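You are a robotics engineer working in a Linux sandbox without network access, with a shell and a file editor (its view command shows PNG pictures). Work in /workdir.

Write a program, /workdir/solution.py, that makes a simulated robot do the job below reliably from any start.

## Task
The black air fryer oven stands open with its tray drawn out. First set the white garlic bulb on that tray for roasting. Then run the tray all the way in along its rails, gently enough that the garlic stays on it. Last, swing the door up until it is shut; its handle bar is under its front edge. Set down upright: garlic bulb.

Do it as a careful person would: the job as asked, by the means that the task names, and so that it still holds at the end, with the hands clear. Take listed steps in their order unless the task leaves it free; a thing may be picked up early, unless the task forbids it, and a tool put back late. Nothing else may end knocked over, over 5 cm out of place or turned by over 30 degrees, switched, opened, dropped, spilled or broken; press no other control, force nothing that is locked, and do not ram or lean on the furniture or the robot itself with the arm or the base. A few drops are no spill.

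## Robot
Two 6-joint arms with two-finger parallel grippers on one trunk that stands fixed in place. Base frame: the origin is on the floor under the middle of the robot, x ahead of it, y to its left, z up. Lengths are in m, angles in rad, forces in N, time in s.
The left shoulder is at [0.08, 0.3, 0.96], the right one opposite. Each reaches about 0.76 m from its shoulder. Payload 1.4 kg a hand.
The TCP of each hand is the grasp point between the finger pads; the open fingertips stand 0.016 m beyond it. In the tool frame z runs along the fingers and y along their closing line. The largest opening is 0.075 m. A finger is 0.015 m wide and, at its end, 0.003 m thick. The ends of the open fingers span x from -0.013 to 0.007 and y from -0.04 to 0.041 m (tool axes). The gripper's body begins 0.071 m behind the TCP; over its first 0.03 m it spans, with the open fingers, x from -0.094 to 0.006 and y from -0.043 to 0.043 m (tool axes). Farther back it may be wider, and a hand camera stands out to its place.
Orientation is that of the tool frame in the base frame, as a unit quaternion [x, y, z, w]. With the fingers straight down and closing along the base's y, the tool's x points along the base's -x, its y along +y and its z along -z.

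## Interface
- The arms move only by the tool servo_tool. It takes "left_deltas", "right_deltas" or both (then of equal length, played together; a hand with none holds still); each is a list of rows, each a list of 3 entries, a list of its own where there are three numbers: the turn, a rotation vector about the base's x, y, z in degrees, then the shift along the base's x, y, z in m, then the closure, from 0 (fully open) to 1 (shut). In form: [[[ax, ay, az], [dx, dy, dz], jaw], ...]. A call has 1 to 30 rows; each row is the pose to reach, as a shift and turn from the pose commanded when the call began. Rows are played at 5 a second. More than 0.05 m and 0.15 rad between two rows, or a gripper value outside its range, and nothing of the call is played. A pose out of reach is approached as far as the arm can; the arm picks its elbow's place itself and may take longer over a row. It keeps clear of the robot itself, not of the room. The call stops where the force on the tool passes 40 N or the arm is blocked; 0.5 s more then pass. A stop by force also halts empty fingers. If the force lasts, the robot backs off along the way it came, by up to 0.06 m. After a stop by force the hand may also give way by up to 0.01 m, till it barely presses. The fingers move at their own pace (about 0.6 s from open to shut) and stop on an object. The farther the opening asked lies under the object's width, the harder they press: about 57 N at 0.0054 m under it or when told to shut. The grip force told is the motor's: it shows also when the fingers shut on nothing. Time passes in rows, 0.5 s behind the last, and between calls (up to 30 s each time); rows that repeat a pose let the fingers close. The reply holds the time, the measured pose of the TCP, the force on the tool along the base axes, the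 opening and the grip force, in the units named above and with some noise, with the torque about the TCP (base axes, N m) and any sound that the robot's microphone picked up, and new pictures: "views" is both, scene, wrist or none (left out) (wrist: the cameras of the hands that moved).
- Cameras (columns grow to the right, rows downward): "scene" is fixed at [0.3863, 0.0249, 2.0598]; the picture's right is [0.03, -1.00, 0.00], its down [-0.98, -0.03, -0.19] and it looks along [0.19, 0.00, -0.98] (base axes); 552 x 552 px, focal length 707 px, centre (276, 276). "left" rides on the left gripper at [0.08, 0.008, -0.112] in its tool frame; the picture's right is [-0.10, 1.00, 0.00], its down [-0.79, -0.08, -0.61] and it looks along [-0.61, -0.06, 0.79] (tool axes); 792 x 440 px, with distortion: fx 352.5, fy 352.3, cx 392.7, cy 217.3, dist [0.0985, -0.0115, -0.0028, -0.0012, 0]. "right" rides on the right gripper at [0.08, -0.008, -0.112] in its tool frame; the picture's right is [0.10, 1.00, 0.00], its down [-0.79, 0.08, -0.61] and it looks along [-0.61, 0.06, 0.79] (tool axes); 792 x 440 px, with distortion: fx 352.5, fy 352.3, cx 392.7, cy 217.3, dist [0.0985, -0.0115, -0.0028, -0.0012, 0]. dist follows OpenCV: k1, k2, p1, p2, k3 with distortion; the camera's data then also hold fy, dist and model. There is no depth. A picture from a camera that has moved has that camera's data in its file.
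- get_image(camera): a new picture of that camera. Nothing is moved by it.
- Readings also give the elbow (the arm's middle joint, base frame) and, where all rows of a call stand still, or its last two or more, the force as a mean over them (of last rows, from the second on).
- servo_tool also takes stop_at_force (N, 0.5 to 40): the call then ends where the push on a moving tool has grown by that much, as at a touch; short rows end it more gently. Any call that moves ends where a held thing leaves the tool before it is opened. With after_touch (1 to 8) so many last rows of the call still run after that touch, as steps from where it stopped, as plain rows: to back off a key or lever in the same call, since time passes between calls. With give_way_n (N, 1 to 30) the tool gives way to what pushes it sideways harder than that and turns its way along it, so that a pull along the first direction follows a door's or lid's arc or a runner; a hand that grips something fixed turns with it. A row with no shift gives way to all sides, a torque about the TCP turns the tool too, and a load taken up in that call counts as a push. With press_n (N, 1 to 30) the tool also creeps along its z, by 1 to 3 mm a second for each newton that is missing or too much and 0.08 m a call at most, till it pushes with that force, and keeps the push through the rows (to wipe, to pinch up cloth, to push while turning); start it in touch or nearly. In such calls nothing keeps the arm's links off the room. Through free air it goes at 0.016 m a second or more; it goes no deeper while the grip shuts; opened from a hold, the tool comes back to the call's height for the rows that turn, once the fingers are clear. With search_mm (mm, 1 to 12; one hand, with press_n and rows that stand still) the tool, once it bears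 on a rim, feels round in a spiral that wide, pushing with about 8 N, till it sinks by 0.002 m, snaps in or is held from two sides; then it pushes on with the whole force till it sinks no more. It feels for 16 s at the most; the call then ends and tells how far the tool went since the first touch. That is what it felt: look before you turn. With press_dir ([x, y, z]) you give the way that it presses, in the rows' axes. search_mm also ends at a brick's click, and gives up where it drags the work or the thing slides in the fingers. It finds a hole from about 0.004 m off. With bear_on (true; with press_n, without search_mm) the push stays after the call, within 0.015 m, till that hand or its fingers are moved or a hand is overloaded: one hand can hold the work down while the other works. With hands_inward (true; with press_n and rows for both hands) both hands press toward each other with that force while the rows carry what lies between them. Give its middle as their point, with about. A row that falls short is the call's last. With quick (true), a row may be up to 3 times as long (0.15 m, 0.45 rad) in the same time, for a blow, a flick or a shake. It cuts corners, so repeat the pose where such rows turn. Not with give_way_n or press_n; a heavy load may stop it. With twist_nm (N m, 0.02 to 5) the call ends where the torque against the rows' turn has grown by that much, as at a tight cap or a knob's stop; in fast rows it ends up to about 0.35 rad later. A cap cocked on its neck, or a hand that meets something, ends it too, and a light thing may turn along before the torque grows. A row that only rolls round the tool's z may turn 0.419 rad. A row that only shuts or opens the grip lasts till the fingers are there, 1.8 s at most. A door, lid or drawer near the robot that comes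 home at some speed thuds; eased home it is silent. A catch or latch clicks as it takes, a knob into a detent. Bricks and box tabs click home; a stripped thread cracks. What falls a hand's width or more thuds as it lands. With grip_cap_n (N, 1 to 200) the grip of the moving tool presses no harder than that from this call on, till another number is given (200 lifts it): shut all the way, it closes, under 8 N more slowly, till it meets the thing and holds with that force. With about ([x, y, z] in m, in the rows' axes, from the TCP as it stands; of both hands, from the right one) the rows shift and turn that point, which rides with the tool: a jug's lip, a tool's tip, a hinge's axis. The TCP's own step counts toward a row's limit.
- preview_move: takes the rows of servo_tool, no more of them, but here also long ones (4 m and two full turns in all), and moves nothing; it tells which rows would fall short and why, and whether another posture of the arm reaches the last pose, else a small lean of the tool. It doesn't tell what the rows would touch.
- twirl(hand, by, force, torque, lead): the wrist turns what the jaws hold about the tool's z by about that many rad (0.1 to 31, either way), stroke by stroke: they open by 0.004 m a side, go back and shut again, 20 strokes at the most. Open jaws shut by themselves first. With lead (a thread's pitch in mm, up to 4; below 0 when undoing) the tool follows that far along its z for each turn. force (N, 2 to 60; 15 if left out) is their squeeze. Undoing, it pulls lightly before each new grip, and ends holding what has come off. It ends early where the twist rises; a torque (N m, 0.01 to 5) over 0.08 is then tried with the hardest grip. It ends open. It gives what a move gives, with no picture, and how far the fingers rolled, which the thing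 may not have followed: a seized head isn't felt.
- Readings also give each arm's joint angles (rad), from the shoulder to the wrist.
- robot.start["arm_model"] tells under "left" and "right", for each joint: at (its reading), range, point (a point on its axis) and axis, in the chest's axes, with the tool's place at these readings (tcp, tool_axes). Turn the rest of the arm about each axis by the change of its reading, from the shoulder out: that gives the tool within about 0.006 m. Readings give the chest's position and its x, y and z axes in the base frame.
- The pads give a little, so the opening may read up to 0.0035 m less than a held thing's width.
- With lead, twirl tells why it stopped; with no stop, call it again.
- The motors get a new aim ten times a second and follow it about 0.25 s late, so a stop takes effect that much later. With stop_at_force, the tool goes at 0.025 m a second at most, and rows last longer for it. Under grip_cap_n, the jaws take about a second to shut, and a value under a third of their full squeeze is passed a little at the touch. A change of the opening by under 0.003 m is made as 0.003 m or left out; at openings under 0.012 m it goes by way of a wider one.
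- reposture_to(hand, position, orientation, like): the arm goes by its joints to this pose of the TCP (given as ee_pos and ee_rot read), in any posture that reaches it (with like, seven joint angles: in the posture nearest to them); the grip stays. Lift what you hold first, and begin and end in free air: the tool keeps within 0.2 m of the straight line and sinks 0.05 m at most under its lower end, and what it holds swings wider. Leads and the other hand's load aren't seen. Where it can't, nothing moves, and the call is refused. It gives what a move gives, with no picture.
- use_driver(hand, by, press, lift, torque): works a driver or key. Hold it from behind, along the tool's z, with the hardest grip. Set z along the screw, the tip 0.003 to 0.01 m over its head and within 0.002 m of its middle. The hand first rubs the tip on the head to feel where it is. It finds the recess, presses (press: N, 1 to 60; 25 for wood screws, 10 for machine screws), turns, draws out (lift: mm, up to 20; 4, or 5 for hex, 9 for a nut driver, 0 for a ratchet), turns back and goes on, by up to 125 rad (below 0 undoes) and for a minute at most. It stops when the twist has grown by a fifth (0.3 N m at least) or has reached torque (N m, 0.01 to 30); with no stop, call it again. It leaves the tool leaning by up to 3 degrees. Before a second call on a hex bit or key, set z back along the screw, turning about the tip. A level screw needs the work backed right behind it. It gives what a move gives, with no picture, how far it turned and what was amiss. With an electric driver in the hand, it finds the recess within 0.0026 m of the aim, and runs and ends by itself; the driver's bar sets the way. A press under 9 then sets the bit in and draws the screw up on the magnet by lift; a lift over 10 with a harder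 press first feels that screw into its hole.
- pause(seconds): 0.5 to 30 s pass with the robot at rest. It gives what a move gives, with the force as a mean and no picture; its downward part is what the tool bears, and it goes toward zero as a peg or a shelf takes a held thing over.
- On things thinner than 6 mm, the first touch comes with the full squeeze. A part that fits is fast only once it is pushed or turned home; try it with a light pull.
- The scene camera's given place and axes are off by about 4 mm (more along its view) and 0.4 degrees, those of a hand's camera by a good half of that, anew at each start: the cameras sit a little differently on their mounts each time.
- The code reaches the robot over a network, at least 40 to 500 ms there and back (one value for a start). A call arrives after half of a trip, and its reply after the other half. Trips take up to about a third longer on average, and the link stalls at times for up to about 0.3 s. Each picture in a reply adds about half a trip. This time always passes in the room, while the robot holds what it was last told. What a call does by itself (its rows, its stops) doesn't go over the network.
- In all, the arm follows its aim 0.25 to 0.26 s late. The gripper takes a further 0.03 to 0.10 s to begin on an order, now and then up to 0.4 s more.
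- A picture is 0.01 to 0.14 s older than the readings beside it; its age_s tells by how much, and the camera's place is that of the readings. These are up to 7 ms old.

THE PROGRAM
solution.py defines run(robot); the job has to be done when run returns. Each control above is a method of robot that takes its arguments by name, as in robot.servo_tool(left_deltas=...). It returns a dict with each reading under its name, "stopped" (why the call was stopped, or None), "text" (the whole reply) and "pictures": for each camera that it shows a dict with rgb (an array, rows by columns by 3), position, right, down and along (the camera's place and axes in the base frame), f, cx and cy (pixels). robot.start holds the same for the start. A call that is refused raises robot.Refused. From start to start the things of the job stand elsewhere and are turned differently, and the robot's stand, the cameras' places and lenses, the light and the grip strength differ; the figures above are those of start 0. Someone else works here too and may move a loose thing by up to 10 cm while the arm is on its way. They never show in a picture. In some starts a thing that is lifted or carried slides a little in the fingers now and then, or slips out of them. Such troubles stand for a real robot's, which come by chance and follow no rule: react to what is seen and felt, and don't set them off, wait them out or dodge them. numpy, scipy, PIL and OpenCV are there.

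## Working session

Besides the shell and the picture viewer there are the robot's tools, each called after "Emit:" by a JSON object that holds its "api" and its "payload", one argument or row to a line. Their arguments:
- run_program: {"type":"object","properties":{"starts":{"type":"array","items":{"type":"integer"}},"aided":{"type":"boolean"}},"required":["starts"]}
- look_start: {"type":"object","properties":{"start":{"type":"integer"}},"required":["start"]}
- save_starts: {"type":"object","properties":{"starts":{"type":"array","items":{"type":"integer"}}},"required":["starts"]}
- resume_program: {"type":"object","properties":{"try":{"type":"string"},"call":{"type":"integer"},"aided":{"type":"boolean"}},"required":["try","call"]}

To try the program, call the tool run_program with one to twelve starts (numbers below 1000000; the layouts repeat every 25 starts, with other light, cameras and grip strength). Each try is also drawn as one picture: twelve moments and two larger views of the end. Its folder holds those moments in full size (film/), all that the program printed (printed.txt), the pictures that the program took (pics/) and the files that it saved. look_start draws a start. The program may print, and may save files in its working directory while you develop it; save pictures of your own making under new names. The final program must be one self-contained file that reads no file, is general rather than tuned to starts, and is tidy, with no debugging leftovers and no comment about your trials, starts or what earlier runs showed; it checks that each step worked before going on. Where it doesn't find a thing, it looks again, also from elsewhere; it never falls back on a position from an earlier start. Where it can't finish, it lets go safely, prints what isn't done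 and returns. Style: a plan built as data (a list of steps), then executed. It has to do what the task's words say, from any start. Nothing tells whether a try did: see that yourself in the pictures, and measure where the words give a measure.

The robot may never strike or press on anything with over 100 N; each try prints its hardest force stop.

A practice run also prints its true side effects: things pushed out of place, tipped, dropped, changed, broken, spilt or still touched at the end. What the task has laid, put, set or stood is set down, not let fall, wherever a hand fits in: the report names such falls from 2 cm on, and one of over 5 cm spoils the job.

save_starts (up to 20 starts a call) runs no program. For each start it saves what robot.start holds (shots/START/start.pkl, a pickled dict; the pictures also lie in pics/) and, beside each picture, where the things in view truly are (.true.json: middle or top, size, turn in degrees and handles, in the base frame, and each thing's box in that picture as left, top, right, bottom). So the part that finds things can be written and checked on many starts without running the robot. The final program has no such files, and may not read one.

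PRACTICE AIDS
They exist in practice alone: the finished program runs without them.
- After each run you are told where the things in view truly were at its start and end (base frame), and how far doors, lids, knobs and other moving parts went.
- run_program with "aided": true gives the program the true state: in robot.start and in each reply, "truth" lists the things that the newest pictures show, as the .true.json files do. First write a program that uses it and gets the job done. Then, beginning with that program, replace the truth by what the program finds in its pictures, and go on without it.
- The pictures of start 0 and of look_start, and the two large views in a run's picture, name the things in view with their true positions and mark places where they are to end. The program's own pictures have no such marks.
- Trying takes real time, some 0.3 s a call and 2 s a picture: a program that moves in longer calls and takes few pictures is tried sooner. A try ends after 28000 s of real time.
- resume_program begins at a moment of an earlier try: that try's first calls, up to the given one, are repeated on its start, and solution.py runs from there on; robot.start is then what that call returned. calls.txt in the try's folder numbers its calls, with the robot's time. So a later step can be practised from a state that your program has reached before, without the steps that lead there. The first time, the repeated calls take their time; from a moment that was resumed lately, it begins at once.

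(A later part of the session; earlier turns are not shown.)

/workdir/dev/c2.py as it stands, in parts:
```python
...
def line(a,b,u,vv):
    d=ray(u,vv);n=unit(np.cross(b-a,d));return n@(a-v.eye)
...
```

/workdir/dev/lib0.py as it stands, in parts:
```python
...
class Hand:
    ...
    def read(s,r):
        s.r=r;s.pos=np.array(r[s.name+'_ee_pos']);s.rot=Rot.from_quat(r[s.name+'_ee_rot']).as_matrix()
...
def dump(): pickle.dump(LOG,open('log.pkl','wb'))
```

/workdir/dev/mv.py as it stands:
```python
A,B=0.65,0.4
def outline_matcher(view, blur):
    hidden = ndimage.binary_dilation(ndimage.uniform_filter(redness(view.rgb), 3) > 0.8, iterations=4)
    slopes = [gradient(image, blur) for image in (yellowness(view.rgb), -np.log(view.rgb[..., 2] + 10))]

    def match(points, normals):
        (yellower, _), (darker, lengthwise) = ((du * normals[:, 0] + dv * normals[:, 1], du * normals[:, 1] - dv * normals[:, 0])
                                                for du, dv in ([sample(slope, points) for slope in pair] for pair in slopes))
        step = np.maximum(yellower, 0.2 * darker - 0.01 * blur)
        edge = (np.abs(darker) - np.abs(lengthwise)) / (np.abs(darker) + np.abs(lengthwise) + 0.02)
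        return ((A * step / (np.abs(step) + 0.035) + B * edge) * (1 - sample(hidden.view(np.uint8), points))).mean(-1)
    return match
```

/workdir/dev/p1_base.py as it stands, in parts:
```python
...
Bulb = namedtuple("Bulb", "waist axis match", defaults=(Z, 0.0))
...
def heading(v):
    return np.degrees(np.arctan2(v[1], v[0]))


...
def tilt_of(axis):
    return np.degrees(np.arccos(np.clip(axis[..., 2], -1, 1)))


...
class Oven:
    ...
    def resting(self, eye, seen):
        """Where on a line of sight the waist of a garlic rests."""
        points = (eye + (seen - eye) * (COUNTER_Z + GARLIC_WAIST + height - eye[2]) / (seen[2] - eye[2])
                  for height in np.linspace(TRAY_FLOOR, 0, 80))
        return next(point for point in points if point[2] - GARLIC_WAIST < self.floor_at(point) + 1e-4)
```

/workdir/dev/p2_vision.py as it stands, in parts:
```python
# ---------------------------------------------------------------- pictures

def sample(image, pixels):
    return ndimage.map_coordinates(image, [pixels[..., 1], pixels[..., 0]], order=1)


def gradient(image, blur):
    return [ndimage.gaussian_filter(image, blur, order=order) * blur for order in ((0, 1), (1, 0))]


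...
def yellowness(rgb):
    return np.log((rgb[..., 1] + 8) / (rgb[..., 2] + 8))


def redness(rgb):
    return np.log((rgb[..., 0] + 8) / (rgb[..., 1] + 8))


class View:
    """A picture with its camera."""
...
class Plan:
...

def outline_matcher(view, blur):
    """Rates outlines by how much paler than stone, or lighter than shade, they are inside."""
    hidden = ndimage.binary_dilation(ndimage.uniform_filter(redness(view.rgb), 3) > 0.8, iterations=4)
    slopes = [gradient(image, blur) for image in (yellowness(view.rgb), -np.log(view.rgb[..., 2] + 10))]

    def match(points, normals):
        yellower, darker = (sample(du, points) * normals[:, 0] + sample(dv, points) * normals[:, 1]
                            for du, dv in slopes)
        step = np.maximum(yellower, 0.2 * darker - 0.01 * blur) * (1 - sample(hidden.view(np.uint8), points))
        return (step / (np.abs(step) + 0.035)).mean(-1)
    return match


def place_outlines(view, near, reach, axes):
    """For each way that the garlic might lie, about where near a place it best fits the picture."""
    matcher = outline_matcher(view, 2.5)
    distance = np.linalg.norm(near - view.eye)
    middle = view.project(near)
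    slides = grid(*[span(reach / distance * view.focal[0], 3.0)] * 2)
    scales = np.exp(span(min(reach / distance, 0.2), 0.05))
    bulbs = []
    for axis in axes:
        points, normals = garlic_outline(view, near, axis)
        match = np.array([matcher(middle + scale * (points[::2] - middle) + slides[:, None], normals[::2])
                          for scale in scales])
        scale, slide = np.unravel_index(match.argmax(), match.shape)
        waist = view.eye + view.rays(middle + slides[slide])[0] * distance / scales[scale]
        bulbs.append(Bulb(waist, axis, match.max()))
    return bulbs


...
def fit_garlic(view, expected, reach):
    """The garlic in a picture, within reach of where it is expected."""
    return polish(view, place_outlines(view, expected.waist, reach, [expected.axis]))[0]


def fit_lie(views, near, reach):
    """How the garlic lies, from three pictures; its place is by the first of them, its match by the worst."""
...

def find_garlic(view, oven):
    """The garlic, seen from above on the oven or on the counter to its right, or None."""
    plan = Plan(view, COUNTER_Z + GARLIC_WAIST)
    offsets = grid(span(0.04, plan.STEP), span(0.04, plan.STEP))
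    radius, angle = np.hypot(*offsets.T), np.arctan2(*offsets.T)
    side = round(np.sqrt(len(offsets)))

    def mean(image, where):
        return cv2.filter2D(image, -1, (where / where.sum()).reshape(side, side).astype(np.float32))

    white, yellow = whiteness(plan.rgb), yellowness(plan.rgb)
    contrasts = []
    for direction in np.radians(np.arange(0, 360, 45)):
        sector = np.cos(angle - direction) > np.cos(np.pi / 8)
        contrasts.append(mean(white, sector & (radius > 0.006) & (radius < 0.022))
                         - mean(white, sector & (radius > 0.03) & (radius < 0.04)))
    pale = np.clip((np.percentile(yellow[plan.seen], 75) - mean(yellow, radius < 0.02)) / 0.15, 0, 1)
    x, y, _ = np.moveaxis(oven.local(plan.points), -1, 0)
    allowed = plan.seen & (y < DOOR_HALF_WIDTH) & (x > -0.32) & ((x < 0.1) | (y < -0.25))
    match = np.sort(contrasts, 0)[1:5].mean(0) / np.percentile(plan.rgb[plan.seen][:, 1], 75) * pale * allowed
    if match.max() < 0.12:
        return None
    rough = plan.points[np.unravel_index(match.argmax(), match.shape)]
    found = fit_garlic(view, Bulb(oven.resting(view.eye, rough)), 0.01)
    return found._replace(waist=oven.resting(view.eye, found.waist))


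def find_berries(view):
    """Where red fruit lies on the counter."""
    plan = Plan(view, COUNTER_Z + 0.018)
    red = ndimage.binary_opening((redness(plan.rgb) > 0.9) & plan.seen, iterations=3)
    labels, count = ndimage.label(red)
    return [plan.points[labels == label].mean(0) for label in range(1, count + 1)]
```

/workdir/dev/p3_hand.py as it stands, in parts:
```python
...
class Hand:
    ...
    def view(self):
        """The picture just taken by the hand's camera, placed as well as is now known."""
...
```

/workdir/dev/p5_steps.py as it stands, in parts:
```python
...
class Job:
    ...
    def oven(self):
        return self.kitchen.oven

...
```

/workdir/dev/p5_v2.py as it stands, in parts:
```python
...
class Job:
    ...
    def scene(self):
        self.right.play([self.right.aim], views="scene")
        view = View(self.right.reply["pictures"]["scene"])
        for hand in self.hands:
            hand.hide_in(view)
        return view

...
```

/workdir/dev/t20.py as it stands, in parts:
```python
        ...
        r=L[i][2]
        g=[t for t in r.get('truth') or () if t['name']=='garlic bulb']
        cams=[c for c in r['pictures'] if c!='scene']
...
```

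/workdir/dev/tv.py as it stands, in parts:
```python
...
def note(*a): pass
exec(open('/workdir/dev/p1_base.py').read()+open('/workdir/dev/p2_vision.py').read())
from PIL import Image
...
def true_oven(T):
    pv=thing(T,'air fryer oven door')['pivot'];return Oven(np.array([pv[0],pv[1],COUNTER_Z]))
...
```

```bash
cd /workdir/dev; cat > t24.py <<'E'
import tv
from tv import *
import glob,re
from multiprocessing import Pool
exec(open('mv.py').read(),tv.__dict__)
def load(f):
    ds,waist=pickle.load(open(f,'rb'));vs=[]
    for d in ds:
        v=View.__new__(View);v.__dict__.update(d);v.rgb=v.rgb.astype(np.float32);v.grey=np.log(v.rgb.mean(2)+20);v.free=v.free.astype(np.float32);vs.append(v)
    return vs,waist
items=[]
for f in sorted(glob.glob('../runs/01[4-9]*/lie_*.pkl')+glob.glob('../runs/02*/lie_*.pkl')):
    n=int(f[-7:-4]);line=[l for l in open(f[:-11]+'notes.txt') if l.startswith(f'[{n}] inspect')]
    m=line and re.search(r'\] (\S+) (\S+) (\S+) .*\[\((.*), (\d+)\)\]',line[0][5:])
    if m and (int(m[5])>0 or float(m[3])<0.46): items.append((f,int(m[5])))
items=items[-70:]
def job(a):
    f,t=a;vs,w=load(f);out=[]
    if len(vs)!=3: return
    for tv.A,tv.B in ((1,0),(.7,.35)):
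        lie=fit_lie(vs,w,0.028);out+=[int(round(tilt_of(lie.axis))),int(round(heading(lie.axis))),round(float(lie.match),2)]
    return f[8:],t,out[:3],out[3:]
with Pool(2) as p:
    for r in p.imap(job,items):
        if r: print(*r,flush=True)
E
time timeout 570 python3 t24.py
```

```text
016_start32/lie_024.pkl 0 [0, 0, 0.17] [60, -30, 0.26]
016_start36/lie_045.pkl 123 [60, -140, 0.49] [124, 30, 0.59]
016_start36/lie_057.pkl 123 [124, 20, 0.52] [124, 20, 0.55]
016_start36/lie_085.pkl 123 [124, -80, 0.61] [124, -80, 0.61]
017_start32/lie_063.pkl 105 [108, -30, 0.5] [108, -30, 0.51]
017_start32/lie_089.pkl 105 [108, -100, 0.58] [108, -100, 0.59]
021_start13/lie_071.pkl 0 [0, 0, 0.16] [0, 0, 0.26]
021_start13/lie_089.pkl 0 [0, 0, 0.27] [0, 0, 0.31]
021_start13/lie_095.pkl 0 [60, -10, 0.36] [60, -10, 0.33]
022_start19/lie_053.pkl 123 [124, -90, 0.56] [124, -90, 0.53]
022_start19/lie_076.pkl 105 [108, 120, 0.57] [108, 120, 0.59]
024_start27/lie_014.pkl 0 [0, 0, 0.39] [0, 0, 0.47]
024_start27/lie_073.pkl 0 [0, 0, 0.46] [0, 0, 0.54]
024_start37/lie_053.pkl 123 [124, -10, 0.54] [124, 0, 0.62]
024_start37/lie_072.pkl 123 [124, 0, 0.53] [124, 0, 0.63]
024_start37/lie_091.pkl 123 [124, 0, 0.53] [124, 0, 0.62]
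024_start37/lie_117.pkl 123 [124, -10, 0.56] [124, -10, 0.56]
024_start37/lie_148.pkl 105 [108, 120, 0.57] [108, 120, 0.58]
024_start38/lie_034.pkl 0 [0, 0, 0.42] [0, 0, 0.47]
024_start39/lie_057.pkl 0 [0, 0, 0.46] [0, 0, 0.52]
029_start13/lie_034.pkl 40 [76, 30, 0.36] [76, 30, 0.36]
029_start13/lie_045.pkl 40 [60, 60, 0.36] [60, 70, 0.39]
029_start13/lie_129.pkl 0 [108, 120, 0.25] [76, 40, 0.28]
029_start13/lie_141.pkl 0 [0, 0, 0.38] [0, 0, 0.42]
029_start13/lie_161.pkl 0 [0, 0, 0.4] [0, 0, 0.48]
029_start13/lie_189.pkl 0 [0, 0, 0.4] [0, 0, 0.47]
029_start44/lie_165.pkl 123 [124, 170, 0.43] [124, 170, 0.48]
029_start44/lie_189.pkl 105 [108, -140, 0.52] [108, -140, 0.53]
029_start44/lie_219.pkl 105 [108, 150, 0.6] [108, 150, 0.58]
029_start44/lie_248.pkl 105 [108, 110, 0.46] [108, 100, 0.5]
029_start44/lie_273.pkl 105 [108, 110, 0.58] [108, 110, 0.56]
029_start44/lie_297.pkl 105 [108, 120, 0.55] [108, 120, 0.57]
029_start44/lie_353.pkl 0 [0, 0, 0.45] [0, 0, 0.52]
real	4m18.791s
user	8m26.167s
sys	0m0.394s
```

```bash
cd /workdir/dev; cp p2_vision.py p2_v2.py; python3 - <<'E'
s=open('p2_vision.py').read()
a=s.index('def outline_matcher');b=s.index('def place_outlines')
s=s[:a]+'''def outline_matcher(view, blur):
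    """Rates outlines by how much paler than stone, or lighter than shade, they are inside,
    and by how well the picture's edges run along them."""
    free = 1 - ndimage.binary_dilation(ndimage.uniform_filter(redness(view.rgb), 3) > 0.8, iterations=4).view(np.uint8)
    slopes = gradient(yellowness(view.rgb), blur) + gradient(-np.log(view.rgb[..., 2] + 10), blur)

    def match(points, normals):
        (u, v), (yellow_u, yellow_v, dark_u, dark_v) = normals.T, (sample(slope, points) for slope in slopes)
        darker, lengthwise = dark_u * u + dark_v * v, np.abs(dark_u * v - dark_v * u)
        step = np.maximum(yellow_u * u + yellow_v * v, 0.2 * darker - 0.01 * blur)
        edge = (np.abs(darker) - lengthwise) / (np.abs(darker) + lengthwise + 0.02)
        return ((0.7 * step / (np.abs(step) + 0.035) + 0.35 * edge) * sample(free, points)).mean(-1)
    return match


'''+s[b:]
old=s[s.index('    if match.max() < 0.12:\n'):s.index('def find_berries')]
s=s.replace(old,'''    peaks = (match == ndimage.maximum_filter(match, 21)) & (match > 0.06)
    places = plan.points[peaks][np.argsort(-match[peaks])[:5]]
    fits = [fit_garlic(view, Bulb(oven.resting(view.eye, place)), 0.01) for place in places]
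    found = max(fits, key=lambda fit: fit.match, default=None)
    return found and found._replace(waist=oven.resting(view.eye, found.waist))


''')
open('p2_vision.py','w').write(s)
E
cat > t25.py <<'E'
import tv
from tv import *
import glob,re
from multiprocessing import Pool
src=open('p2_vision.py').read();src=src[src.index('def find_garlic'):src.index('def find_berries')].replace("    found = max(fits","    LAST[:]=[(f.match,match[peaks][np.argsort(-match[peaks])[i]],oven.resting(view.eye,f.waist)) for i,f in enumerate(fits)]\n    found = max(fits")
tv.LAST=[];exec(src,tv.__dict__)
def one(name,pic,T):
    g=[t for t in T if t['name']=='garlic bulb']
    try: oven=true_oven(T)
    except Exception: return
    if not g: return
    v=View(pic);f=tv.find_garlic(v,oven);c=np.array(g[0]['centre'])
    e=[np.linalg.norm((w-c)[:2]) for _,_,w in tv.LAST]
    return name,g[0].get('tilt'),[(round(float(m),2),round(float(k),2)) for (m,k,w),d in zip(tv.LAST,e) if d<.03],[(round(float(m),2),round(float(k),2)) for (m,k,w),d in zip(tv.LAST,e) if d>=.03],round(1e3*np.linalg.norm((f.waist-c)[:2])) if f else None
def job(f):
    if 'shots' in f:
        S=pickle.load(open(f,'rb'));T=json.load(open(glob.glob(f[:-9]+'pics/*scene.true.json')[0]));T=T if isinstance(T,list) else T.get('things',T)
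        return [one(f[9:],S['pictures']['scene'],T)]
    L=pickle.load(open(f,'rb'))
    return [one(f[8:-8]+f':{i}',l[2]['pictures']['scene'],l[2]['truth']) for i,l in enumerate(L) if i and 'scene' in l[2]['pictures'] and l[2].get('truth')]
with Pool(2) as p:
    R=[r for rs in p.imap(job,sorted(glob.glob('../shots/*/start.pkl'))+sorted(glob.glob('../runs/02[12489]*/log.pkl'))) for r in rs if r]
pickle.dump(R,open('scene_eval.pkl','wb'))
print(len(R),'true',np.percentile([max(r[2])[0] for r in R if r[2]],[0,1,5,25,50]),'false',np.percentile([max(r[3])[0] for r in R if r[3]],[25,50,90,97,100]),'err',np.percentile([r[4] for r in R if r[4] is not None],[50,90,97]))
for r in R:
    if not r[2] or max(r[2])[0]<.5 or r[3] and max(r[3])[0]>.3: print(r)
E
time timeout 570 python3 t25.py
```

```text
153 true [0.54   0.5852 0.64   0.68   0.7   ] false [0.23 0.27 0.34 0.41 0.43] err [ 6.   14.   15.44]
('1/start.pkl', 0, [(0.66, 0.45)], [(0.34, 0.13), (0.14, 0.09), (0.32, 0.06), (0.2, 0.06)], 10)
('10/start.pkl', 0, [(0.72, 0.44)], [(0.3, 0.07), (0.21, 0.07), (0.32, 0.06)], 10)
('12/start.pkl', 0, [(0.7, 0.39)], [(0.34, 0.09), (0.27, 0.08), (0.25, 0.07)], 10)
('13/start.pkl', 0, [(0.74, 0.4)], [(0.41, 0.36), (0.18, 0.08), (0.33, 0.07)], 4)
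('14/start.pkl', 0, [(0.65, 0.42)], [(0.34, 0.18), (0.29, 0.16), (0.26, 0.07), (0.29, 0.06)], 8)
('15/start.pkl', 0, [(0.68, 0.43)], [(0.28, 0.2), (0.34, 0.19), (0.25, 0.09), (0.2, 0.07)], 10)
('17/start.pkl', 0, [(0.69, 0.4)], [(0.29, 0.23), (0.32, 0.22), (0.32, 0.14), (0.32, 0.06)], 5)
('20/start.pkl', 0, [(0.7, 0.43)], [(0.2, 0.08), (0.32, 0.07), (0.32, 0.07)], 9)
('21/start.pkl', 0, [(0.72, 0.43)], [(0.21, 0.25), (0.23, 0.13), (0.31, 0.09), (0.22, 0.08)], 3)
('22/start.pkl', 0, [(0.68, 0.42)], [(0.25, 0.11), (0.09, 0.09), (0.33, 0.08), (0.21, 0.06)], 3)
('23/start.pkl', 0, [(0.69, 0.41)], [(0.3, 0.23), (0.32, 0.19), (0.16, 0.12), (0.39, 0.08)], 9)
('27/start.pkl', 0, [(0.68, 0.34)], [(0.32, 0.24), (0.2, 0.07)], 3)
('28/start.pkl', 0, [(0.73, 0.47)], [(0.32, 0.07), (0.21, 0.06)], 4)
('29/start.pkl', 0, [(0.71, 0.44)], [(0.34, 0.11), (0.29, 0.08)], 4)
('3/start.pkl', 0, [(0.71, 0.48)], [(0.27, 0.06), (0.31, 0.06)], 2)
('30/start.pkl', 0, [(0.65, 0.47)], [(0.27, 0.22), (0.34, 0.17), (0.26, 0.1)], 9)
('31/start.pkl', 0, [(0.71, 0.48)], [(0.17, 0.09), (0.3, 0.08), (0.32, 0.07), (0.18, 0.06)], 5)
('35/start.pkl', 0, [(0.67, 0.41)], [(0.28, 0.23), (0.35, 0.2), (0.33, 0.06)], 10)
('37/start.pkl', 0, [(0.71, 0.45)], [(0.32, 0.11), (0.33, 0.08)], 3)
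('38/start.pkl', 0, [(0.74, 0.38)], [(0.31, 0.29), (0.23, 0.23), (0.18, 0.08), (0.33, 0.06)], 5)
('39/start.pkl', 0, [(0.69, 0.27)], [(0.2, 0.17), (0.14, 0.13), (0.15, 0.12), (0.37, 0.1)], 4)
('4/start.pkl', 0, [(0.65, 0.36)], [(0.29, 0.21), (0.31, 0.16), (0.37, 0.08), (0.42, 0.07)], 5)
('5/start.pkl', 0, [(0.69, 0.45)], [(0.32, 0.09), (0.27, 0.07)], 5)
('6/start.pkl', 0, [(0.7, 0.39)], [(0.32, 0.24), (0.19, 0.08), (0.33, 0.07), (0.3, 0.06)], 10)
('8/start.pkl', 0, [(0.72, 0.5)], [(0.24, 0.08), (0.31, 0.07)], 4)
('9/start.pkl', 0, [(0.67, 0.45)], [(0.35, 0.21), (0.28, 0.17), (0.36, 0.08)], 11)
('021_start13:85', 0, [(0.66, 0.4)], [(0.34, 0.33), (0.24, 0.11)], 4)
('021_start13:91', 0, [(0.65, 0.4)], [(0.41, 0.33), (0.23, 0.11)], 4)
('024_start27:67', 0, [(0.72, 0.36)], [(0.33, 0.23), (0.22, 0.06)], 3)
('029_start13:84', 0, [(0.66, 0.29)], [(0.41, 0.34), (0.19, 0.09)], 6)
('029_start13:103', 0, [(0.65, 0.29)], [(0.36, 0.34), (0.24, 0.09)], 6)
('029_start13:123', 0, [(0.65, 0.29)], [(0.43, 0.33), (0.24, 0.08)], 6)
('029_start13:183', 0, [(0.65, 0.42)], [(0.35, 0.33), (0.22, 0.09)], 5)
real	0m35.431s
user	1m2.038s
sys	0m3.272s
```

```bash
cd /workdir/dev; cat > t26.py <<'E'
import glob,re
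for f in sorted(glob.glob('../runs/0*/notes.txt')):
    if int(f.split('/')[2][:3])<14: continue
    L=open(f).read().split('\n');out=[]
    for i,l in enumerate(L):
        if ' gripped ' in l:
            nxt=next((k for k in L[i+1:] if k.startswith('    c')),'')
            m=re.search(r'stopped in row (\d+).{0,60}',nxt);w0=l.split()[-1];held=re.search(r'gripped (\[.*\])',l)[1]
            downs=[]
            for k in L[i+1:i+45]:
                if ' down ' in k: downs.append(k)
                if 'survey' in k or 'TROUBLE' in k or 'dragged' in k: break
            z=re.search(r'down \[(.*?)\]',downs[-1])[1].split()[-1] if downs else None
            out.append(f"{'SLIP@'+m[1] if m and 'force' not in m[0] else 'z'+str(z)}(w{w0[2:]}{'>'+downs[-1].split()[-1][2:] if downs and abs(float(downs[-1].split()[-1])-float(w0))>.0015 else ''} {','.join(str(round(float(x))) for x in held[1:-1].split()[::2])})")
    if out: print(f.split('/')[2],*out)
E
python3 t26.py; grep -h 'stopped in row' ../runs/029_start44/notes.txt | cut -c1-420 | head -3
```

```text
014_start25 z-0.1(w046 -1,6) z5.2(w05 -3,4)
014_start28 z-1.5(w051 0,3) z-1.1(w044 -1,2)
014_start29 zNone(w051 -10,3) z-3.4(w049 0,6)
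014_start30 z0.2(w051 -3,4) z-1.7(w051 -2,3)
014_start33 z-1.5(w05 -1,5) z0.4(w044 -2,6)
014_start34 z0.1(w05 -1,4) z-1.7(w044 -2,4)
014_start36 z-0.9(w05 3,4) SLIP@11(w046>0 0,2) SLIP@7(w049>0 -2,3) z-3.4(w05 3,8)
014_start37 z-1.3(w047 1,8)
014_start38 z10.4(w045 -3,6)
014_start41 z-0.7(w051 -1,4) z0.5(w051 -2,4)
014_start44 SLIP@9(w046 3,9) z-1.2(w047 -3,2) z-3.(w051 -2,4)
014_start46 z-0.2(w044 2,5) z-1.1(w05 1,6)
016_start26 z1.(w045 0,4) z0.3(w044 -2,4)
016_start27 z0.1(w047 2,4) z-0.5(w045 -1,5)
016_start29 z-3.4(w05 -3,3)
016_start31 z-2.8(w047 0,5) z-4.3(w045 -2,4)
016_start32 SLIP@14(w05>038 -1,4) z1.6(w049 0,3) SLIP@7(w045 -1,5) z-0.8(w05 -3,4)
016_start35 z-2.5(w049 0,3) z1.5(w05 -1,4)
016_start36 z0.3(w049 2,4) SLIP@9(w048 -9,1) z-5.4(w045 -2,4) z1.1(w05 -7,8) SLIP@9(w05 2,4) z0.8(w051 -3,3)
016_start37 z-0.9(w044 1,4) z4.(w05 -2,5)
016_start38 z11.7(w048 0,4)
016_start39 z-1.3(w044 0,4) z-1.3(w05 1,4)
017_start28 z-3.1(w05 -1,5)
017_start32 z-0.2(w049 0,4) SLIP@5(w049 -3,4) SLIP@14(w046 -4,4) z4.8(w055 -2,2) z4.5(w051 -1,3) z2.(w048 -4,4)
017_start36 z0.(w049 3,4) z0.6(w047>044 -1,4)
017_start38 z11.8(w046 -2,5)
017_start41 z-1.2(w051 -2,4) z0.1(w051 -1,5)
018_start19 zNone(w039 13,12) SLIP@3(w029 24,16) z7.1(w05 -3,3) z-3.7(w049 -1,4)
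018_start44 SLIP@3(w028 27,17) SLIP@3(w029 26,16) SLIP@3(w031 24,17) SLIP@3(w032 23,17) z13.5(w028>0 27,15) z-3.(w044 0,4)
019_start19 zNone(w028 24,17) z-1.1(w05 -1,6) z-1.9(w048>046 -1,4)
019_start44 z-2.2(w051 -3,5) SLIP@6(w045 1,2) z-1.4(w044 -3,5)
020_start44 zNone(w0 28,38) zNone(w0 29,39) zNone(w0 31,32) zNone(w0 31,30)
021_start13 z-2.7(w049>046 7,6) z14.(w048 -2,5) z3.6(w05>048 -4,4)
021_start19 zNone(w028 22,17) zNone(w032 20,16) zNone(w028 22,17) zNone(w0 -27,92) zNone(w0 -26,91) zNone(w0 -26,89) zNone(w0 -26,93) zNone(w0 -24,90) zNone(w0 -23,89) zNone(w0 -27,93) zNone(w0 -27,92) zNone(w0 -26,88) zNone(w0 -26,91)
021_start2 z-0.(w048 1,4) SLIP@5(w045 6,7) z-0.8(w05 -9,1)
022_start13 z2.4(w045 -1,3)
022_start19 z3.2(w047 -2,5) SLIP@9(w049 -2,4) z1.9(w049 -1,6) z4.(w051 -2,4) z-2.4(w044 -1,5)
022_start32 z2.(w048 1,5) SLIP@6(w045 -4,3) z-1.2(w048 -4,4)
022_start36 z1.2(w045 2,4) SLIP@6(w051 0,3) z-4.1(w049 -5,3)
022_start37 z-0.2(w045 -1,4) z0.7(w05 -2,4)
024_start27 z-2.1(w05 -4,1) z-1.9(w046 -2,4)
024_start37 z-0.9(w044 1,5) z18.6(w05 -4,5) zNone(w0 8,71) zNone(w0 8,65) z1.1(w045 0,14) z-0.7(w046 -2,5) z3.3(w051 -5,7) zNone(w0 -4,57) zNone(w0 1,59) zNone(w0 33,115) zNone(w0 37,117) zNone(w0 31,116) zNone(w0 1,60) zNone(w0 3,50)
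024_start38 z2.6(w045 -3,4)
024_start39 z0.2(w044 1,4) z-1.9(w05 -6,3)
028_start12 z-1.1(w044 -1,5) z0.9(w05 -4,5)
028_start37 z-0.2(w044 1,4) z2.(w05 -1,4)
028_start39 z0.1(w044 3,4) z-1.7(w05 -6,3)
028_start62 z-1.(w044 -6,0) z1.4(w05 -5,4)
029_start13 SLIP@9(w046 -3,3) z1.1(w05 -4,3) SLIP@12(w051 -1,4) z3.8(w046 -2,4)
029_start32 z0.6(w047 1,4) z0.1(w051 -4,5)
029_start44 SLIP@9(w021 28,17) z2.3(w05 -4,3) SLIP@11(w045 1,4) SLIP@8(w046 0,6) SLIP@10(w045 -8,0) SLIP@10(w046 -1,4) z0.2(w047>045 -7,2) z-0.4(w048 1,4) SLIP@10(w05 -2,4) zNone(w05 1,-6) z-2.(w05 -1,3) z-1.8(w046>044 -6,2)
    c17 r t45.4 n9 d[-48.3 -12.9   0.4] j1.00 -> [ 702.1 -137.2  995.2] F[0.3, 0.1, 1.1] w0.0 g0.1 stopped in row 9 (right hand): the held thing left the tool; the commanded pose is now the 
    c101 r t245.1 n18 d[-57.4  24.1  26.7] j1.00 -> [596.6 -90.8 971.2] F[-1.6, -0.7, -0.4] w0.0355 g18.4 stopped in row 11 (right hand): the held thing left the tool; the commanded pose is now th 
    c125 l t310.3 n29 d[ 58.1 280.5 110.3] j1.00 -> [ 598.9  -56.6 1008.6] F[9.8, -8.1, 3.2] w0.0113 g0.0 stopped in row 8 (left hand): the held thing left the tool; the commanded pose is now the  
```

```bash
cd /workdir/dev; cat > t27.py <<'E'
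import pickle,glob,numpy as np
for f in sorted(glob.glob('../runs/0*/notes.txt')):
    if int(f.split('/')[2][:3])<14 or 'left the tool' not in open(f).read(): continue
    L=pickle.load(open(f.replace('notes.txt','log.pkl'),'rb'))
    for i,(n,kw,r) in enumerate(L):
        if i and 'left the tool' in (r['stopped'] or ''):
            h='left' if 'left_deltas' in kw else 'right'
            g=lambda r:[(t['centre'],t['tilt']) for t in r.get('truth') or () if t['name']=='garlic bulb']
            nx=next((g(l[2]) for l in L[i+1:] if l[2]['pictures']),None)
            print(f.split('/')[2],i,h[0],'z',round(1000*(r[h+'_ee_pos'][2]-L[i-1][2][h+'_ee_pos'][2])),[(l[0][:5],l[2][h+'_gripper_width'],l[2][h+'_grip_force']) for l in L[i-1:i+2]],nx,'HEARD' if 'heard' in r['text'] else '')
E
python3 t27.py
```

```text
014_start36 39 l z 112 [('servo', 0.0465, 16.0), ('servo', 0.0317, 0.0), ('servo', 0.0, 15.3)] [([0.543, -0.147, 0.943], 0)] 
014_start36 62 l z 68 [('servo', 0.0488, 15.7), ('servo', 0.0366, 0.0), ('servo', 0.0, 41.1)] [([0.537, -0.195, 0.943], 0)] 
014_start44 12 r z 17 [('servo', 0.046, 19.1), ('servo', 0.0055, 0.0), ('servo', 0.025, 0.1)] [([0.707, -0.13, 0.943], 0)] 
015_start36 9 l z -1 [('servo', 0.0469, 0.0), ('servo', 0.0257, 0.1)] None 
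016_start32 11 r z 20 [('servo', 0.0499, 16.1), ('servo', 0.0382, 15.8), ('servo', 0.0382, 16.6)] [([0.565, -0.146, 0.943], 0)] 
016_start32 61 l z 76 [('servo', 0.0447, 16.1), ('servo', 0.0328, 0.0), ('servo', 0.0239, 0.1)] [([0.551, -0.139, 0.943], 0)] 
016_start36 35 l z 110 [('servo', 0.0475, 16.1), ('servo', 0.0238, 0.1), ('servo', 0.0248, 0.0)] [([0.606, -0.08, 0.931], 123)] 
016_start36 125 l z 54 [('servo', 0.0498, 15.9), ('servo', 0.0218, 0.1), ('servo', 0.0244, 0.0)] [([0.511, -0.175, 0.943], 0)] 
017_start32 33 l z 51 [('servo', 0.0491, 16.2), ('servo', 0.0221, 0.1), ('servo', 0.0252, 0.1)] [([0.551, -0.142, 0.943], 0)] 
017_start32 53 l z 113 [('servo', 0.046, 16.1), ('servo', 0.0315, 0.0), ('servo', 0.0252, 0.0)] [([0.62, -0.117, 0.932], 105)] 
018_start19 31 r z 22 [('servo', 0.0292, 16.7), ('servo', 0.01, 0.1), ('servo', 0.0252, 0.0)] [([0.746, -0.133, 0.943], 0)] 
018_start44 11 r z 28 [('servo', 0.0277, 16.1), ('servo', 0.0, 39.8), ('servo', 0.025, 0.0)] [([0.745, -0.129, 0.943], 0)] 
018_start44 30 r z 20 [('servo', 0.0289, 16.9), ('servo', 0.0, 12.9), ('servo', 0.025, 0.1)] [([0.746, -0.13, 0.943], 0)] 
018_start44 49 r z 17 [('servo', 0.0312, 19.3), ('servo', 0.0137, 0.1), ('servo', 0.0254, 0.0)] [([0.747, -0.132, 0.943], 0)] 
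018_start44 68 r z 39 [('servo', 0.0316, 18.8), ('servo', 0.014, 0.1), ('servo', 0.025, 0.1)] [([0.744, -0.116, 0.943], 0)] 
018_start44 92 r z 2 [('servo', 0.0281, 18.6), ('servo', 0.0125, 10.9), ('servo', 0.0, 26.1)] [([0.564, -0.101, 0.943], 0)] 
018_start44 93 r z 5 [('servo', 0.0125, 10.9), ('servo', 0.0, 26.1), ('servo', 0.025, 0.1)] [([0.564, -0.101, 0.943], 0)] 
019_start19 12 r z 1 [('servo', 0.0278, 3.6), ('servo', 0.0252, 7.0), ('servo', 0.05, 0.0)] [([0.705, -0.138, 0.943], 0)] 
019_start44 44 l z 62 [('servo', 0.0452, 20.5), ('servo', 0.032, 0.1), ('servo', 0.0238, 0.1)] [([0.577, -0.097, 0.943], 0)] 
021_start2 40 r z 31 [('servo', 0.045, 16.6), ('servo', 0.0148, 0.4), ('servo', 0.0248, 0.0)] [([0.541, -0.174, 0.943], 0)] 
022_start19 43 l z 98 [('servo', 0.0488, 20.1), ('servo', 0.0337, 0.1), ('servo', 0.0248, 0.1)] [([0.577, -0.127, 0.931], 123)] HEARD
022_start32 42 l z 59 [('servo', 0.045, 16.4), ('servo', 0.0164, 0.0), ('servo', 0.0255, 0.1)] [([0.557, -0.147, 0.943], 0)] 
022_start36 41 l z 59 [('servo', 0.0505, 16.1), ('servo', 0.0294, 0.0), ('servo', 0.0257, 0.0)] [([0.539, -0.151, 0.943], 0)] 
029_start13 17 r z 115 [('servo', 0.0456, 16.3), ('servo', 0.0156, 0.1), ('pause', 0.0, 42.4)] [([0.528, -0.174, 0.945], 40)] 
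029_start13 77 r z 128 [('servo', 0.0506, 16.3), ('servo', 0.0295, 0.1), ('pause', 0.0, 0.1)] [([0.53, -0.176, 0.943], 0)] HEARD
029_start44 17 r z 13 [('servo', 0.0207, 3.3), ('servo', 0.0, 0.1), ('pause', 0.0, 0.0)] [([0.704, -0.142, 0.943], 0)] 
029_start44 101 r z 22 [('servo', 0.0452, 20.0), ('servo', 0.0355, 18.4), ('pause', 0.0355, 18.1)] [([0.609, -0.09, 0.943], 0)] 
029_start44 125 l z 69 [('servo', 0.0464, 16.4), ('servo', 0.0113, 0.0), ('pause', 0.0, 3.4)] [([0.599, -0.084, 0.943], 0)] 
029_start44 152 l z 89 [('servo', 0.0449, 19.7), ('servo', 0.0, 0.1), ('pause', 0.0, 0.0)] [([0.55, -0.07, 0.931], 123)] 
029_start44 176 r z 23 [('servo', 0.0456, 20.2), ('servo', 0.0257, 0.0), ('pause', 0.0, 38.1)] [([0.577, -0.153, 0.932], 105)] 
029_start44 260 r z 46 [('servo', 0.0499, 16.7), ('servo', 0.023, 0.1), ('pause', 0.0, 6.6)] [([0.564, -0.259, 0.932], 105)] 
```

```bash
cd /workdir/dev; grep -v -E 'agree' ../runs/029_start44/notes.txt | sed -n '/^\[76\] inspect/,/^\[83\]/p;/^\[273\] inspect/,/^\[289\]/p' | cut -c1-170;  grep -v -E 'agree' ../runs/029_start44/notes.txt | sed -n '/^\[438\] TROUBLE/,$p' | cut -c1-250 | head -40
```

```text
[76] inspect right [-29, 42] 0.0 0.0 0.582 [([0.625, -0.105, 0.943], 0)]
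[76] carry right 0.014 0.014 [42.1 42.  -0. ] [-2.  0.  5.] [-209. -270.   21.] [22.2 42.   0. ] 0.0
[76] lag right [ 0.8 -0.3  6.5]
    c77 r t184.4 n14 d[22.6 20.8  9.9] j0.00 -> [ 542.1 -176.  1006.3] F[-7.4, -0.4, -2.8] w0.0749 g0.0  
    c78 r t185.4 n1 d[0. 0. 0.] j0.00 -> [ 542.2 -176.  1006.5] F[-4.7, -1.0, -1.2] w0.0749 g0.1  
    c79 r t186.5 n1 d[0. 0. 0.] j0.00 -> [ 542.2 -176.  1006.5] F[-4.5, -1.4, -1.8] w0.0749 g0.0  
[79] rough [25.1 23.8  0.6] 0.566
[79] level right doubt 2.0 miss [ 0.1 -0.1 -0.1]
[79] pick right miss [25.4 23.9  0.9] 0.566 [41.9 42.9 -0.3] [([0.625, -0.105, 0.943], 0)]
[79] state [-0.2  1.4 -1.8  2.8 -1.4  0.4  0.1  0.4 -0.2] [ 9.7 -7.  -6.4]
[79] carry! right 0.014 0.014 [42.1 42.  -0. ] [-2.  0.  5.] [-209. -270.   21.] [22.2 42.   0. ] 0.0
    c80 r t190.1 n6 d[ 35.9  33.3 -23.9] j0.00 -> [ 576.1 -142.6  983.8] F[0.4, 0.0, 0.3] w0.0749 g0.1  
    c81 r t191.1 n1 d[0. 0. 0.] j0.00 -> [ 576.9 -141.9  984.1] F[-2.2, -0.1, -1.0] w0.0749 g0.1  
    c82 r t192.2 n1 d[0. 0. 0.] j0.00 -> [ 576.9 -141.9  984.1] F[-4.4, -0.2, -0.7] w0.0749 g0.0  
[82] pick right miss [16.5 14.5 -6.1] 0.568 [41.9 41.9 -0.2] [([0.625, -0.105, 0.943], 0)]
    c83 r t194.7 n7 d[-46.4 -36.2  43.9] j0.00 -> [ 537.  -176.  1023.6] F[3.2, 1.5, 0.6] w0.0749 g0.0  
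[83] TROUBLE the garlic is not where it was
[273] inspect right [-53, 2] 108.0 110.0 0.579 [([0.564, -0.259, 0.932], 105)]
[273] carry right 0.014 0.005 [ -65.7   74.  -180. ] [-2.  0.  5.] [-229.  -290.    21.9] [21.  0.  0.] 4.591
[273] lag right [ 1.1 -0.5  2.8]
    c274 r t677.5 n27 d[57.1 28.5 49.2] j0.00 -> [ 514.4 -243.2 1043.5] F[9.5, 3.2, 5.3] w0.0749 g0.0  
    c275 r t678.5 n1 d[0. 0. 0.] j0.00 -> [ 514.1 -243.1 1043.3] F[6.2, 2.1, 2.2] w0.0749 g0.0  
    c276 r t679.7 n1 d[0. 0. 0.] j0.00 -> [ 514.  -243.1 1043.4] F[5.1, 1.4, 2.8] w0.0749 g0.0  
[276] rough [-0.3  3.8  1.1] 0.548
[276] level right doubt 2.0 miss [ 0.3 -0.4  0.2]
[276] pick right miss [0.1 4.2 1.6] 0.548 [ -35.2   70.4 -148. ] [([0.564, -0.259, 0.932], 105)]
[276] state [-0.7  1.7 -2.1  3.6 -1.7  0.8  0.2 -0.3  0.4] [ -2.3 -15.3   1.7]
[276] carry! right 0.012 0.005 [ -65.7   74.  -180. ] [-2.  0.  5.] [-229.  -290.    21.9] [21.  0.  0.] 4.591
    c277 r t683.4 n7 d[ 43.4  -6.3 -44. ] j0.00 -> [ 554.9 -248.  1008.1] F[3.1, 1.7, 3.2] w0.0749 g0.1  
    c278 r t684.8 n3 d[ 1.3 -1.1 -7.1] j0.00 -> [ 557.1 -249.6  989.9] F[9.2, 3.5, 3.2] w0.0749 g0.1  
    c279 r t685.8 n1 d[0. 0. 0.] j0.00 -> [ 557.1 -249.6  989.7] F[7.0, 3.3, 2.5] w0.0749 g0.1  
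    c280 r t686.9 n1 d[0. 0. 0.] j0.00 -> [ 557.1 -249.7  989.8] F[5.8, 2.6, 1.4] w0.0749 g0.0  
[280] pick right miss [ 0.4 -1.9 -1.2] 0.429 [ -48.1   72.3 -162. ] [([0.564, -0.259, 0.932], 105)]
[280] state [-0.7  1.7 -2.   3.6 -1.7  0.8  0.1 -0.3  0.4] [ -2.6 -13.6   2.2]
    c281 r t688.8 n4 d[ 10.  -10.7 -32.1] j0.00 -> [ 566.2 -261.6  968.2] F[-6.1, -1.8, -1.0] w0.0749 g0.1  
    c282 r t690.1 n2 d[  2.2  -0.5 -10.2] j0.00 -> [ 569.6 -262.2  958.8] F[-5.0, -1.5, -0.7] w0.0749 g0.2  
    c283 r t691.1 n1 d[ 0.9 -0.1 -7.7] j0.00 -> [ 571.1 -261.3  954.9] F[1.6, -0.5, 1.9] w0.0749 g0.0  
    c284 r t692.3 n1 d[-0.7 -1.  -3.7] j0.00 -> [ 569.  -263.4  940.2] F[11.6, 4.4, 2.2] w0.0749 g0.1  
[284] grasp [ 0.6 -1.7 -5.4]
    c285 r t694.6 n1 d[0. 0. 0.] j1.00 -> [ 569.1 -263.1  939.6] F[5.0, 1.5, 1.7] w0.0503 g20.6  
[285] gripped [ 0.9 -0.  -5.9] 0.05
    c286 r t695.5 n1 d[0. 0. 0.] j0.67 -> [ 569.1 -263.1  939.8] F[3.6, 2.9, -0.4] w0.0503 g20.3  
    c287 r t697.0 n1 d[0. 0. 0.] j0.33 -> [ 569.1 -263.2  939.8] F[4.2, 1.8, 1.0] w0.0523 g0.1  
    c288 r t698.2 n1 d[0. 0. 0.] j0.00 -> [ 569.1 -263.2  939.8] F[4.4, 1.7, 0.2] w0.0749 g0.0  
    c289 r t700.5 n7 d[-38.7  15.6  64.6] j0.00 -> [ 531.8 -248.2 1002. ] F[3.3, 2.2, 1.6] w0.0749 g0.1  
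[289] TROUBLE the fingers have no good hold of the garlic
[438] TROUBLE the door did not swing shut
[438] lag left [-4.3 -1.5  1. ]
    c439 l t1007.5 n15 d[10.6 -0.8 29.6] j0.00 -> [477.5 165.9 978.9] F[-4.4, 0.6, -1.0] w0.0749 g0.1  
    c440 l t1008.5 n1 d[0. 0. 0.] j0.00 -> [477.3 165.4 979. ] F[-3.4, 0.9, -1.0] w0.0749 g0.0  
    c441 l t1009.7 n1 d[0. 0. 0.] j0.00 -> [477.4 165.4 979.1] F[-2.5, 0.9, -0.4] w0.0749 g0.1  
[441] level left doubt 2.0 miss [ 0.1  0.1 -0.2]
[441] sight shift [0.7 1.3 0. ] 0.565
[441] state [-0.7  0.9 -0.6 -1.   0.6 -1.4 -0.7 -0.   0.2] [-5.4 15.3  3.4]
    c442 l t1013.8 n1 d[0. 0. 0.] j0.72 -> [477.3 164.3 978.9] F[-4.8, 1.7, -0.5] w0.0207 g0.0  
    c443 l t1015.6 n5 d[ 20.    0.2 -39.9] j0.72 -> [498.9 163.1 943.6] F[0.3, -2.6, 1.4] w0.0207 g0.0  
    c444 l t1016.8 n2 d[  1.8   1.5 -10.3] j0.72 -> [501.1 164.8 934. ] F[-0.8, -1.8, 2.8] w0.0207 g0.1  
    c445 l t1018.2 n3 d[  0.   0. -14.] j0.72 -> [503.3 164.2 927.1] F[-1.8, -0.3, 4.4] w0.0207 g0.0  
[445] in [-265.1   -5.6   -0.2] [ -4.7   1.  -10.9]
    c446 l t1020.0 n5 d[25.1  0.   0. ] j0.72 -> [525.8 163.9 926.9] F[-5.9, 0.8, 2.4] w0.0207 g0.0  
[446] in [-242.5   -6.1   -0.5] [ -2.1   1.3 -10.7]
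    c447 l t1021.0 n1 d[3. 0. 0.] j0.72 -> [528.9 163.3 926.9] F[-9.3, 1.6, 3.2] w0.0207 g0.2  
[447] in [-239.4   -6.7   -0.6] [ -2.2   1.9 -10.7]
    c448 l t1022.0 n1 d[3. 0. 0.] j0.72 -> [529.8 163.3 926.8] F[-10.0, 1.4, 3.5] w0.0207 g0.0  
[448] in [-238.6   -6.7   -0.7] [ -0.1   1.9 -10.6]
    c449 l t1023.0 n1 d[2.5 0.  0. ] j0.72 -> [530.2 163.3 926.6] F[-15.8, 2.7, 5.5] w0.0207 g0.1  
[449] in [-238.2   -6.8   -1. ] [  2.1   1.9 -10.4]
    c450 l t1024.0 n1 d[2.2 0.  0. ] j0.72 -> [530.6 163.7 926.5] F[-17.1, 2.5, 6.2] w0.0207 g0.2  
[450] in [-237.8   -6.4   -1.1] [  3.8   1.5 -10.3]
    c451 l t1025.5 n1 d[1.8 0.  0. ] j0.72 -> [532.  162.4 927.6] F[-0.6, -1.2, 0.5] w0.0207 g0.1 stopped in row 1 (left hand): the force on the tool passed its limit at 40 N (the readings 
[452] SETTLE [  4.3   2.8 -11.3]
    c453 l t1030.2 n3 d[ 8.  0. 16.] j0.72 -> [532.6 162.8 928.3] F[-3.6, 0.2, -1.8] w0.0207 g0.6  
[453] in [-236.3   -7.2    0.3] [ 7.3 -0.4 15.2]
    c454 l t1031.8 n1 d[0. 0. 0.] j1.00 -> [531.4 162.8 925.5] F[-4.3, 0.3, -0.4] w0.014 g15.5  
    c455 l t1033.3 n1 d[0. 0. 0.] j1.00 -> [531.4 162.8 925.5] F[-4.7, 0.1, 0.0] w0.0137 g51.1  
[455] bar 6.7 0.014 [-246.    -7.    16.6]
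    c456 l t1037.6 n17 d[ 37.5   3.1 139.7] j1.00 -> [ 554.8  163.8 1037.8] F[-9.0, 0.0, -9.5] w0.0137 g51.2  
[456] swing True 54.531 0.014 [22.6  1.7 45.4]
    c457 l t1038.6 n1 d[0. 0. 0.] j1.00 -> [ 555.8  163.8 1039.7] F[-6.8, -0.5, -8.3] w0.014 g11.8  
    c458 l t1045.6 n30 d[127.2   2.   82.2] j1.00 -> [ 700.1  163.5 1157.7] F[-14.1, 0.7, -4.0] w0.014 g6.8  
    c459 l t1047.1 n3 d[17.1  0.2 -0.3] j1.00 -> [ 717.1  163.5 1162.8] F[-8.7, 0.6, -2.0] w0.014 g7.3  
[459] swing True 3.187 0.014 [4.6 4.2 2.3]
    c460 l t1048.1 n1 d[3. 0. 0.] j1.00 -> [ 720.6  163.4 1163.6] F[-7.4, -0.1, -2.5] w0.014 g8.0  
[460] push 2.339 [4.1 4.3 1.5]
    c461 l t1049.1 n1 d[3. 0. 0.] j1.00 -> [ 723.6  163.4 1164.2] F[-8.0, 0.0, -1.4] w0.014 g6.7  
[461] push 1.614 [4.1 4.3 0.9]
```

```bash
cd /workdir/dev; for f in ../runs/02[12489]*/notes.txt; do echo -n "$(echo $f | cut -d/ -f3) "; grep -E '^\[[0-9]+\] (in|bar) ' $f | sed -E 's/^\[[0-9]+\] in \[ *([-0-9.]+) +[-0-9.]+ +[-0-9.]+ *\] \[ *([-0-9.]+) .*/\1(\2)/; s/^\[[0-9]+\] bar ([-0-9.]+) .*/ => \1 ;/' | tr '\n' ' '; echo; done | cut -c1-260
```

```text
021_start13 -265.3(-2.7) -245.3(2.6) -241.5(1.8) -238.(1.3) -237.7(3.) -237.1(4.1) -236.4(10.6)  => 6.7 ; -266.2(-1.1) -243.5(2.3) -241.(2.8) -237.5(2.3) -236.3(8.4)  => 6.4 ; 
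021_start19 
021_start2 
022_start13 -265.7(-1.9) -244.4(2.5) -241.(2.1) -237.8(1.9) -236.2(2.1) -235.(8.3)  => 5.4 ; 
022_start19 -266.4(-0.9) -241.7(0.9) -239.3(1.5) -237.4(2.5) -236.9(9.)  => 7.3 ; 
022_start32 -265.5(-0.5) -242.9(2.6) -239.3(2.) -236.3(1.9) -234.8(6.4)  => 5.1 ; 
022_start36 -265.5(-1.2) -242.7(1.6) -240.4(2.2) -237.(1.8) -236.5(8.)  => 6.9 ; 
022_start37 -265.6(-0.3) -242.7(2.6) -240.3(3.3) -237.6(3.5) -234.9(2.4) -232.9(5.5)  => 2.6 ; 
024_start27 -266.6(-1.3) -242.3(1.1) -238.8(0.5) -236.3(0.8) -236.1(7.2)  => 6.1 ; 
024_start37 
024_start38 -265.9(-1.6) -243.8(2.2) -241.(2.4) -237.3(1.7) -234.8(6.6)  => 5.0 ; 
024_start39 -265.9(-2.1) -242.5(0.6) -239.6(0.7) -236.6(0.6) -235.6(5.8)  => 6.0 ; 
028_start12 -263.5(-1.5) -243.8(2.6) -240.7(2.5) -237.7(2.5) -237.2(3.6) -236.9(8.4)  => 6.8 ; 
028_start37 -264.4(-0.5) -242.5(2.3) -238.5(1.3) -237.3(2.6) -233.8(4.6)  => 3.9 ; 
028_start39 -264.1(-1.1) -242.2(1.3) -239.3(1.4) -236.1(1.2) -234.8(6.4)  => 4.5 ; 
028_start62 -266.4(-1.5) -241.9(0.7) -239.2(1.) -236.3(1.1) -234.9(4.6)  => 5.2 ; 
029_start13 -264.7(-0.3) -242.7(2.3) -239.8(2.5) -236.8(2.5) -234.7(7.8)  => 5.0 ; -265.6(-1.5) -244.3(2.7) -241.2(2.6) -238.3(2.8) -236.2(3.) -235.6(9.7)  => 5.7 ; 
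029_start32 -264.9(-2.1) -242.9(0.9) -241.(1.9) -239.(2.9) -238.6(5.4) -237.9(10.4)  => 8.4 ; -264.6(-1.6) -241.8(0.4) -238.8(0.4) -237.7(2.) -237.5(3.5) -237.4(4.8) -236.9(10.1)  => 7.0 ; 
029_start44 -264.4(-5.4) -242.(-3.3) -238.7(-3.6) -237.7(-1.9) -237.5(-0.5) -237.7(6.6)  => 7.6 ; -265.1(-4.7) -242.5(-2.1) -239.4(-2.2) -238.6(-0.1) -238.2(2.1) -237.8(3.8) -236.3(7.3)  => 6.7 ; 
```

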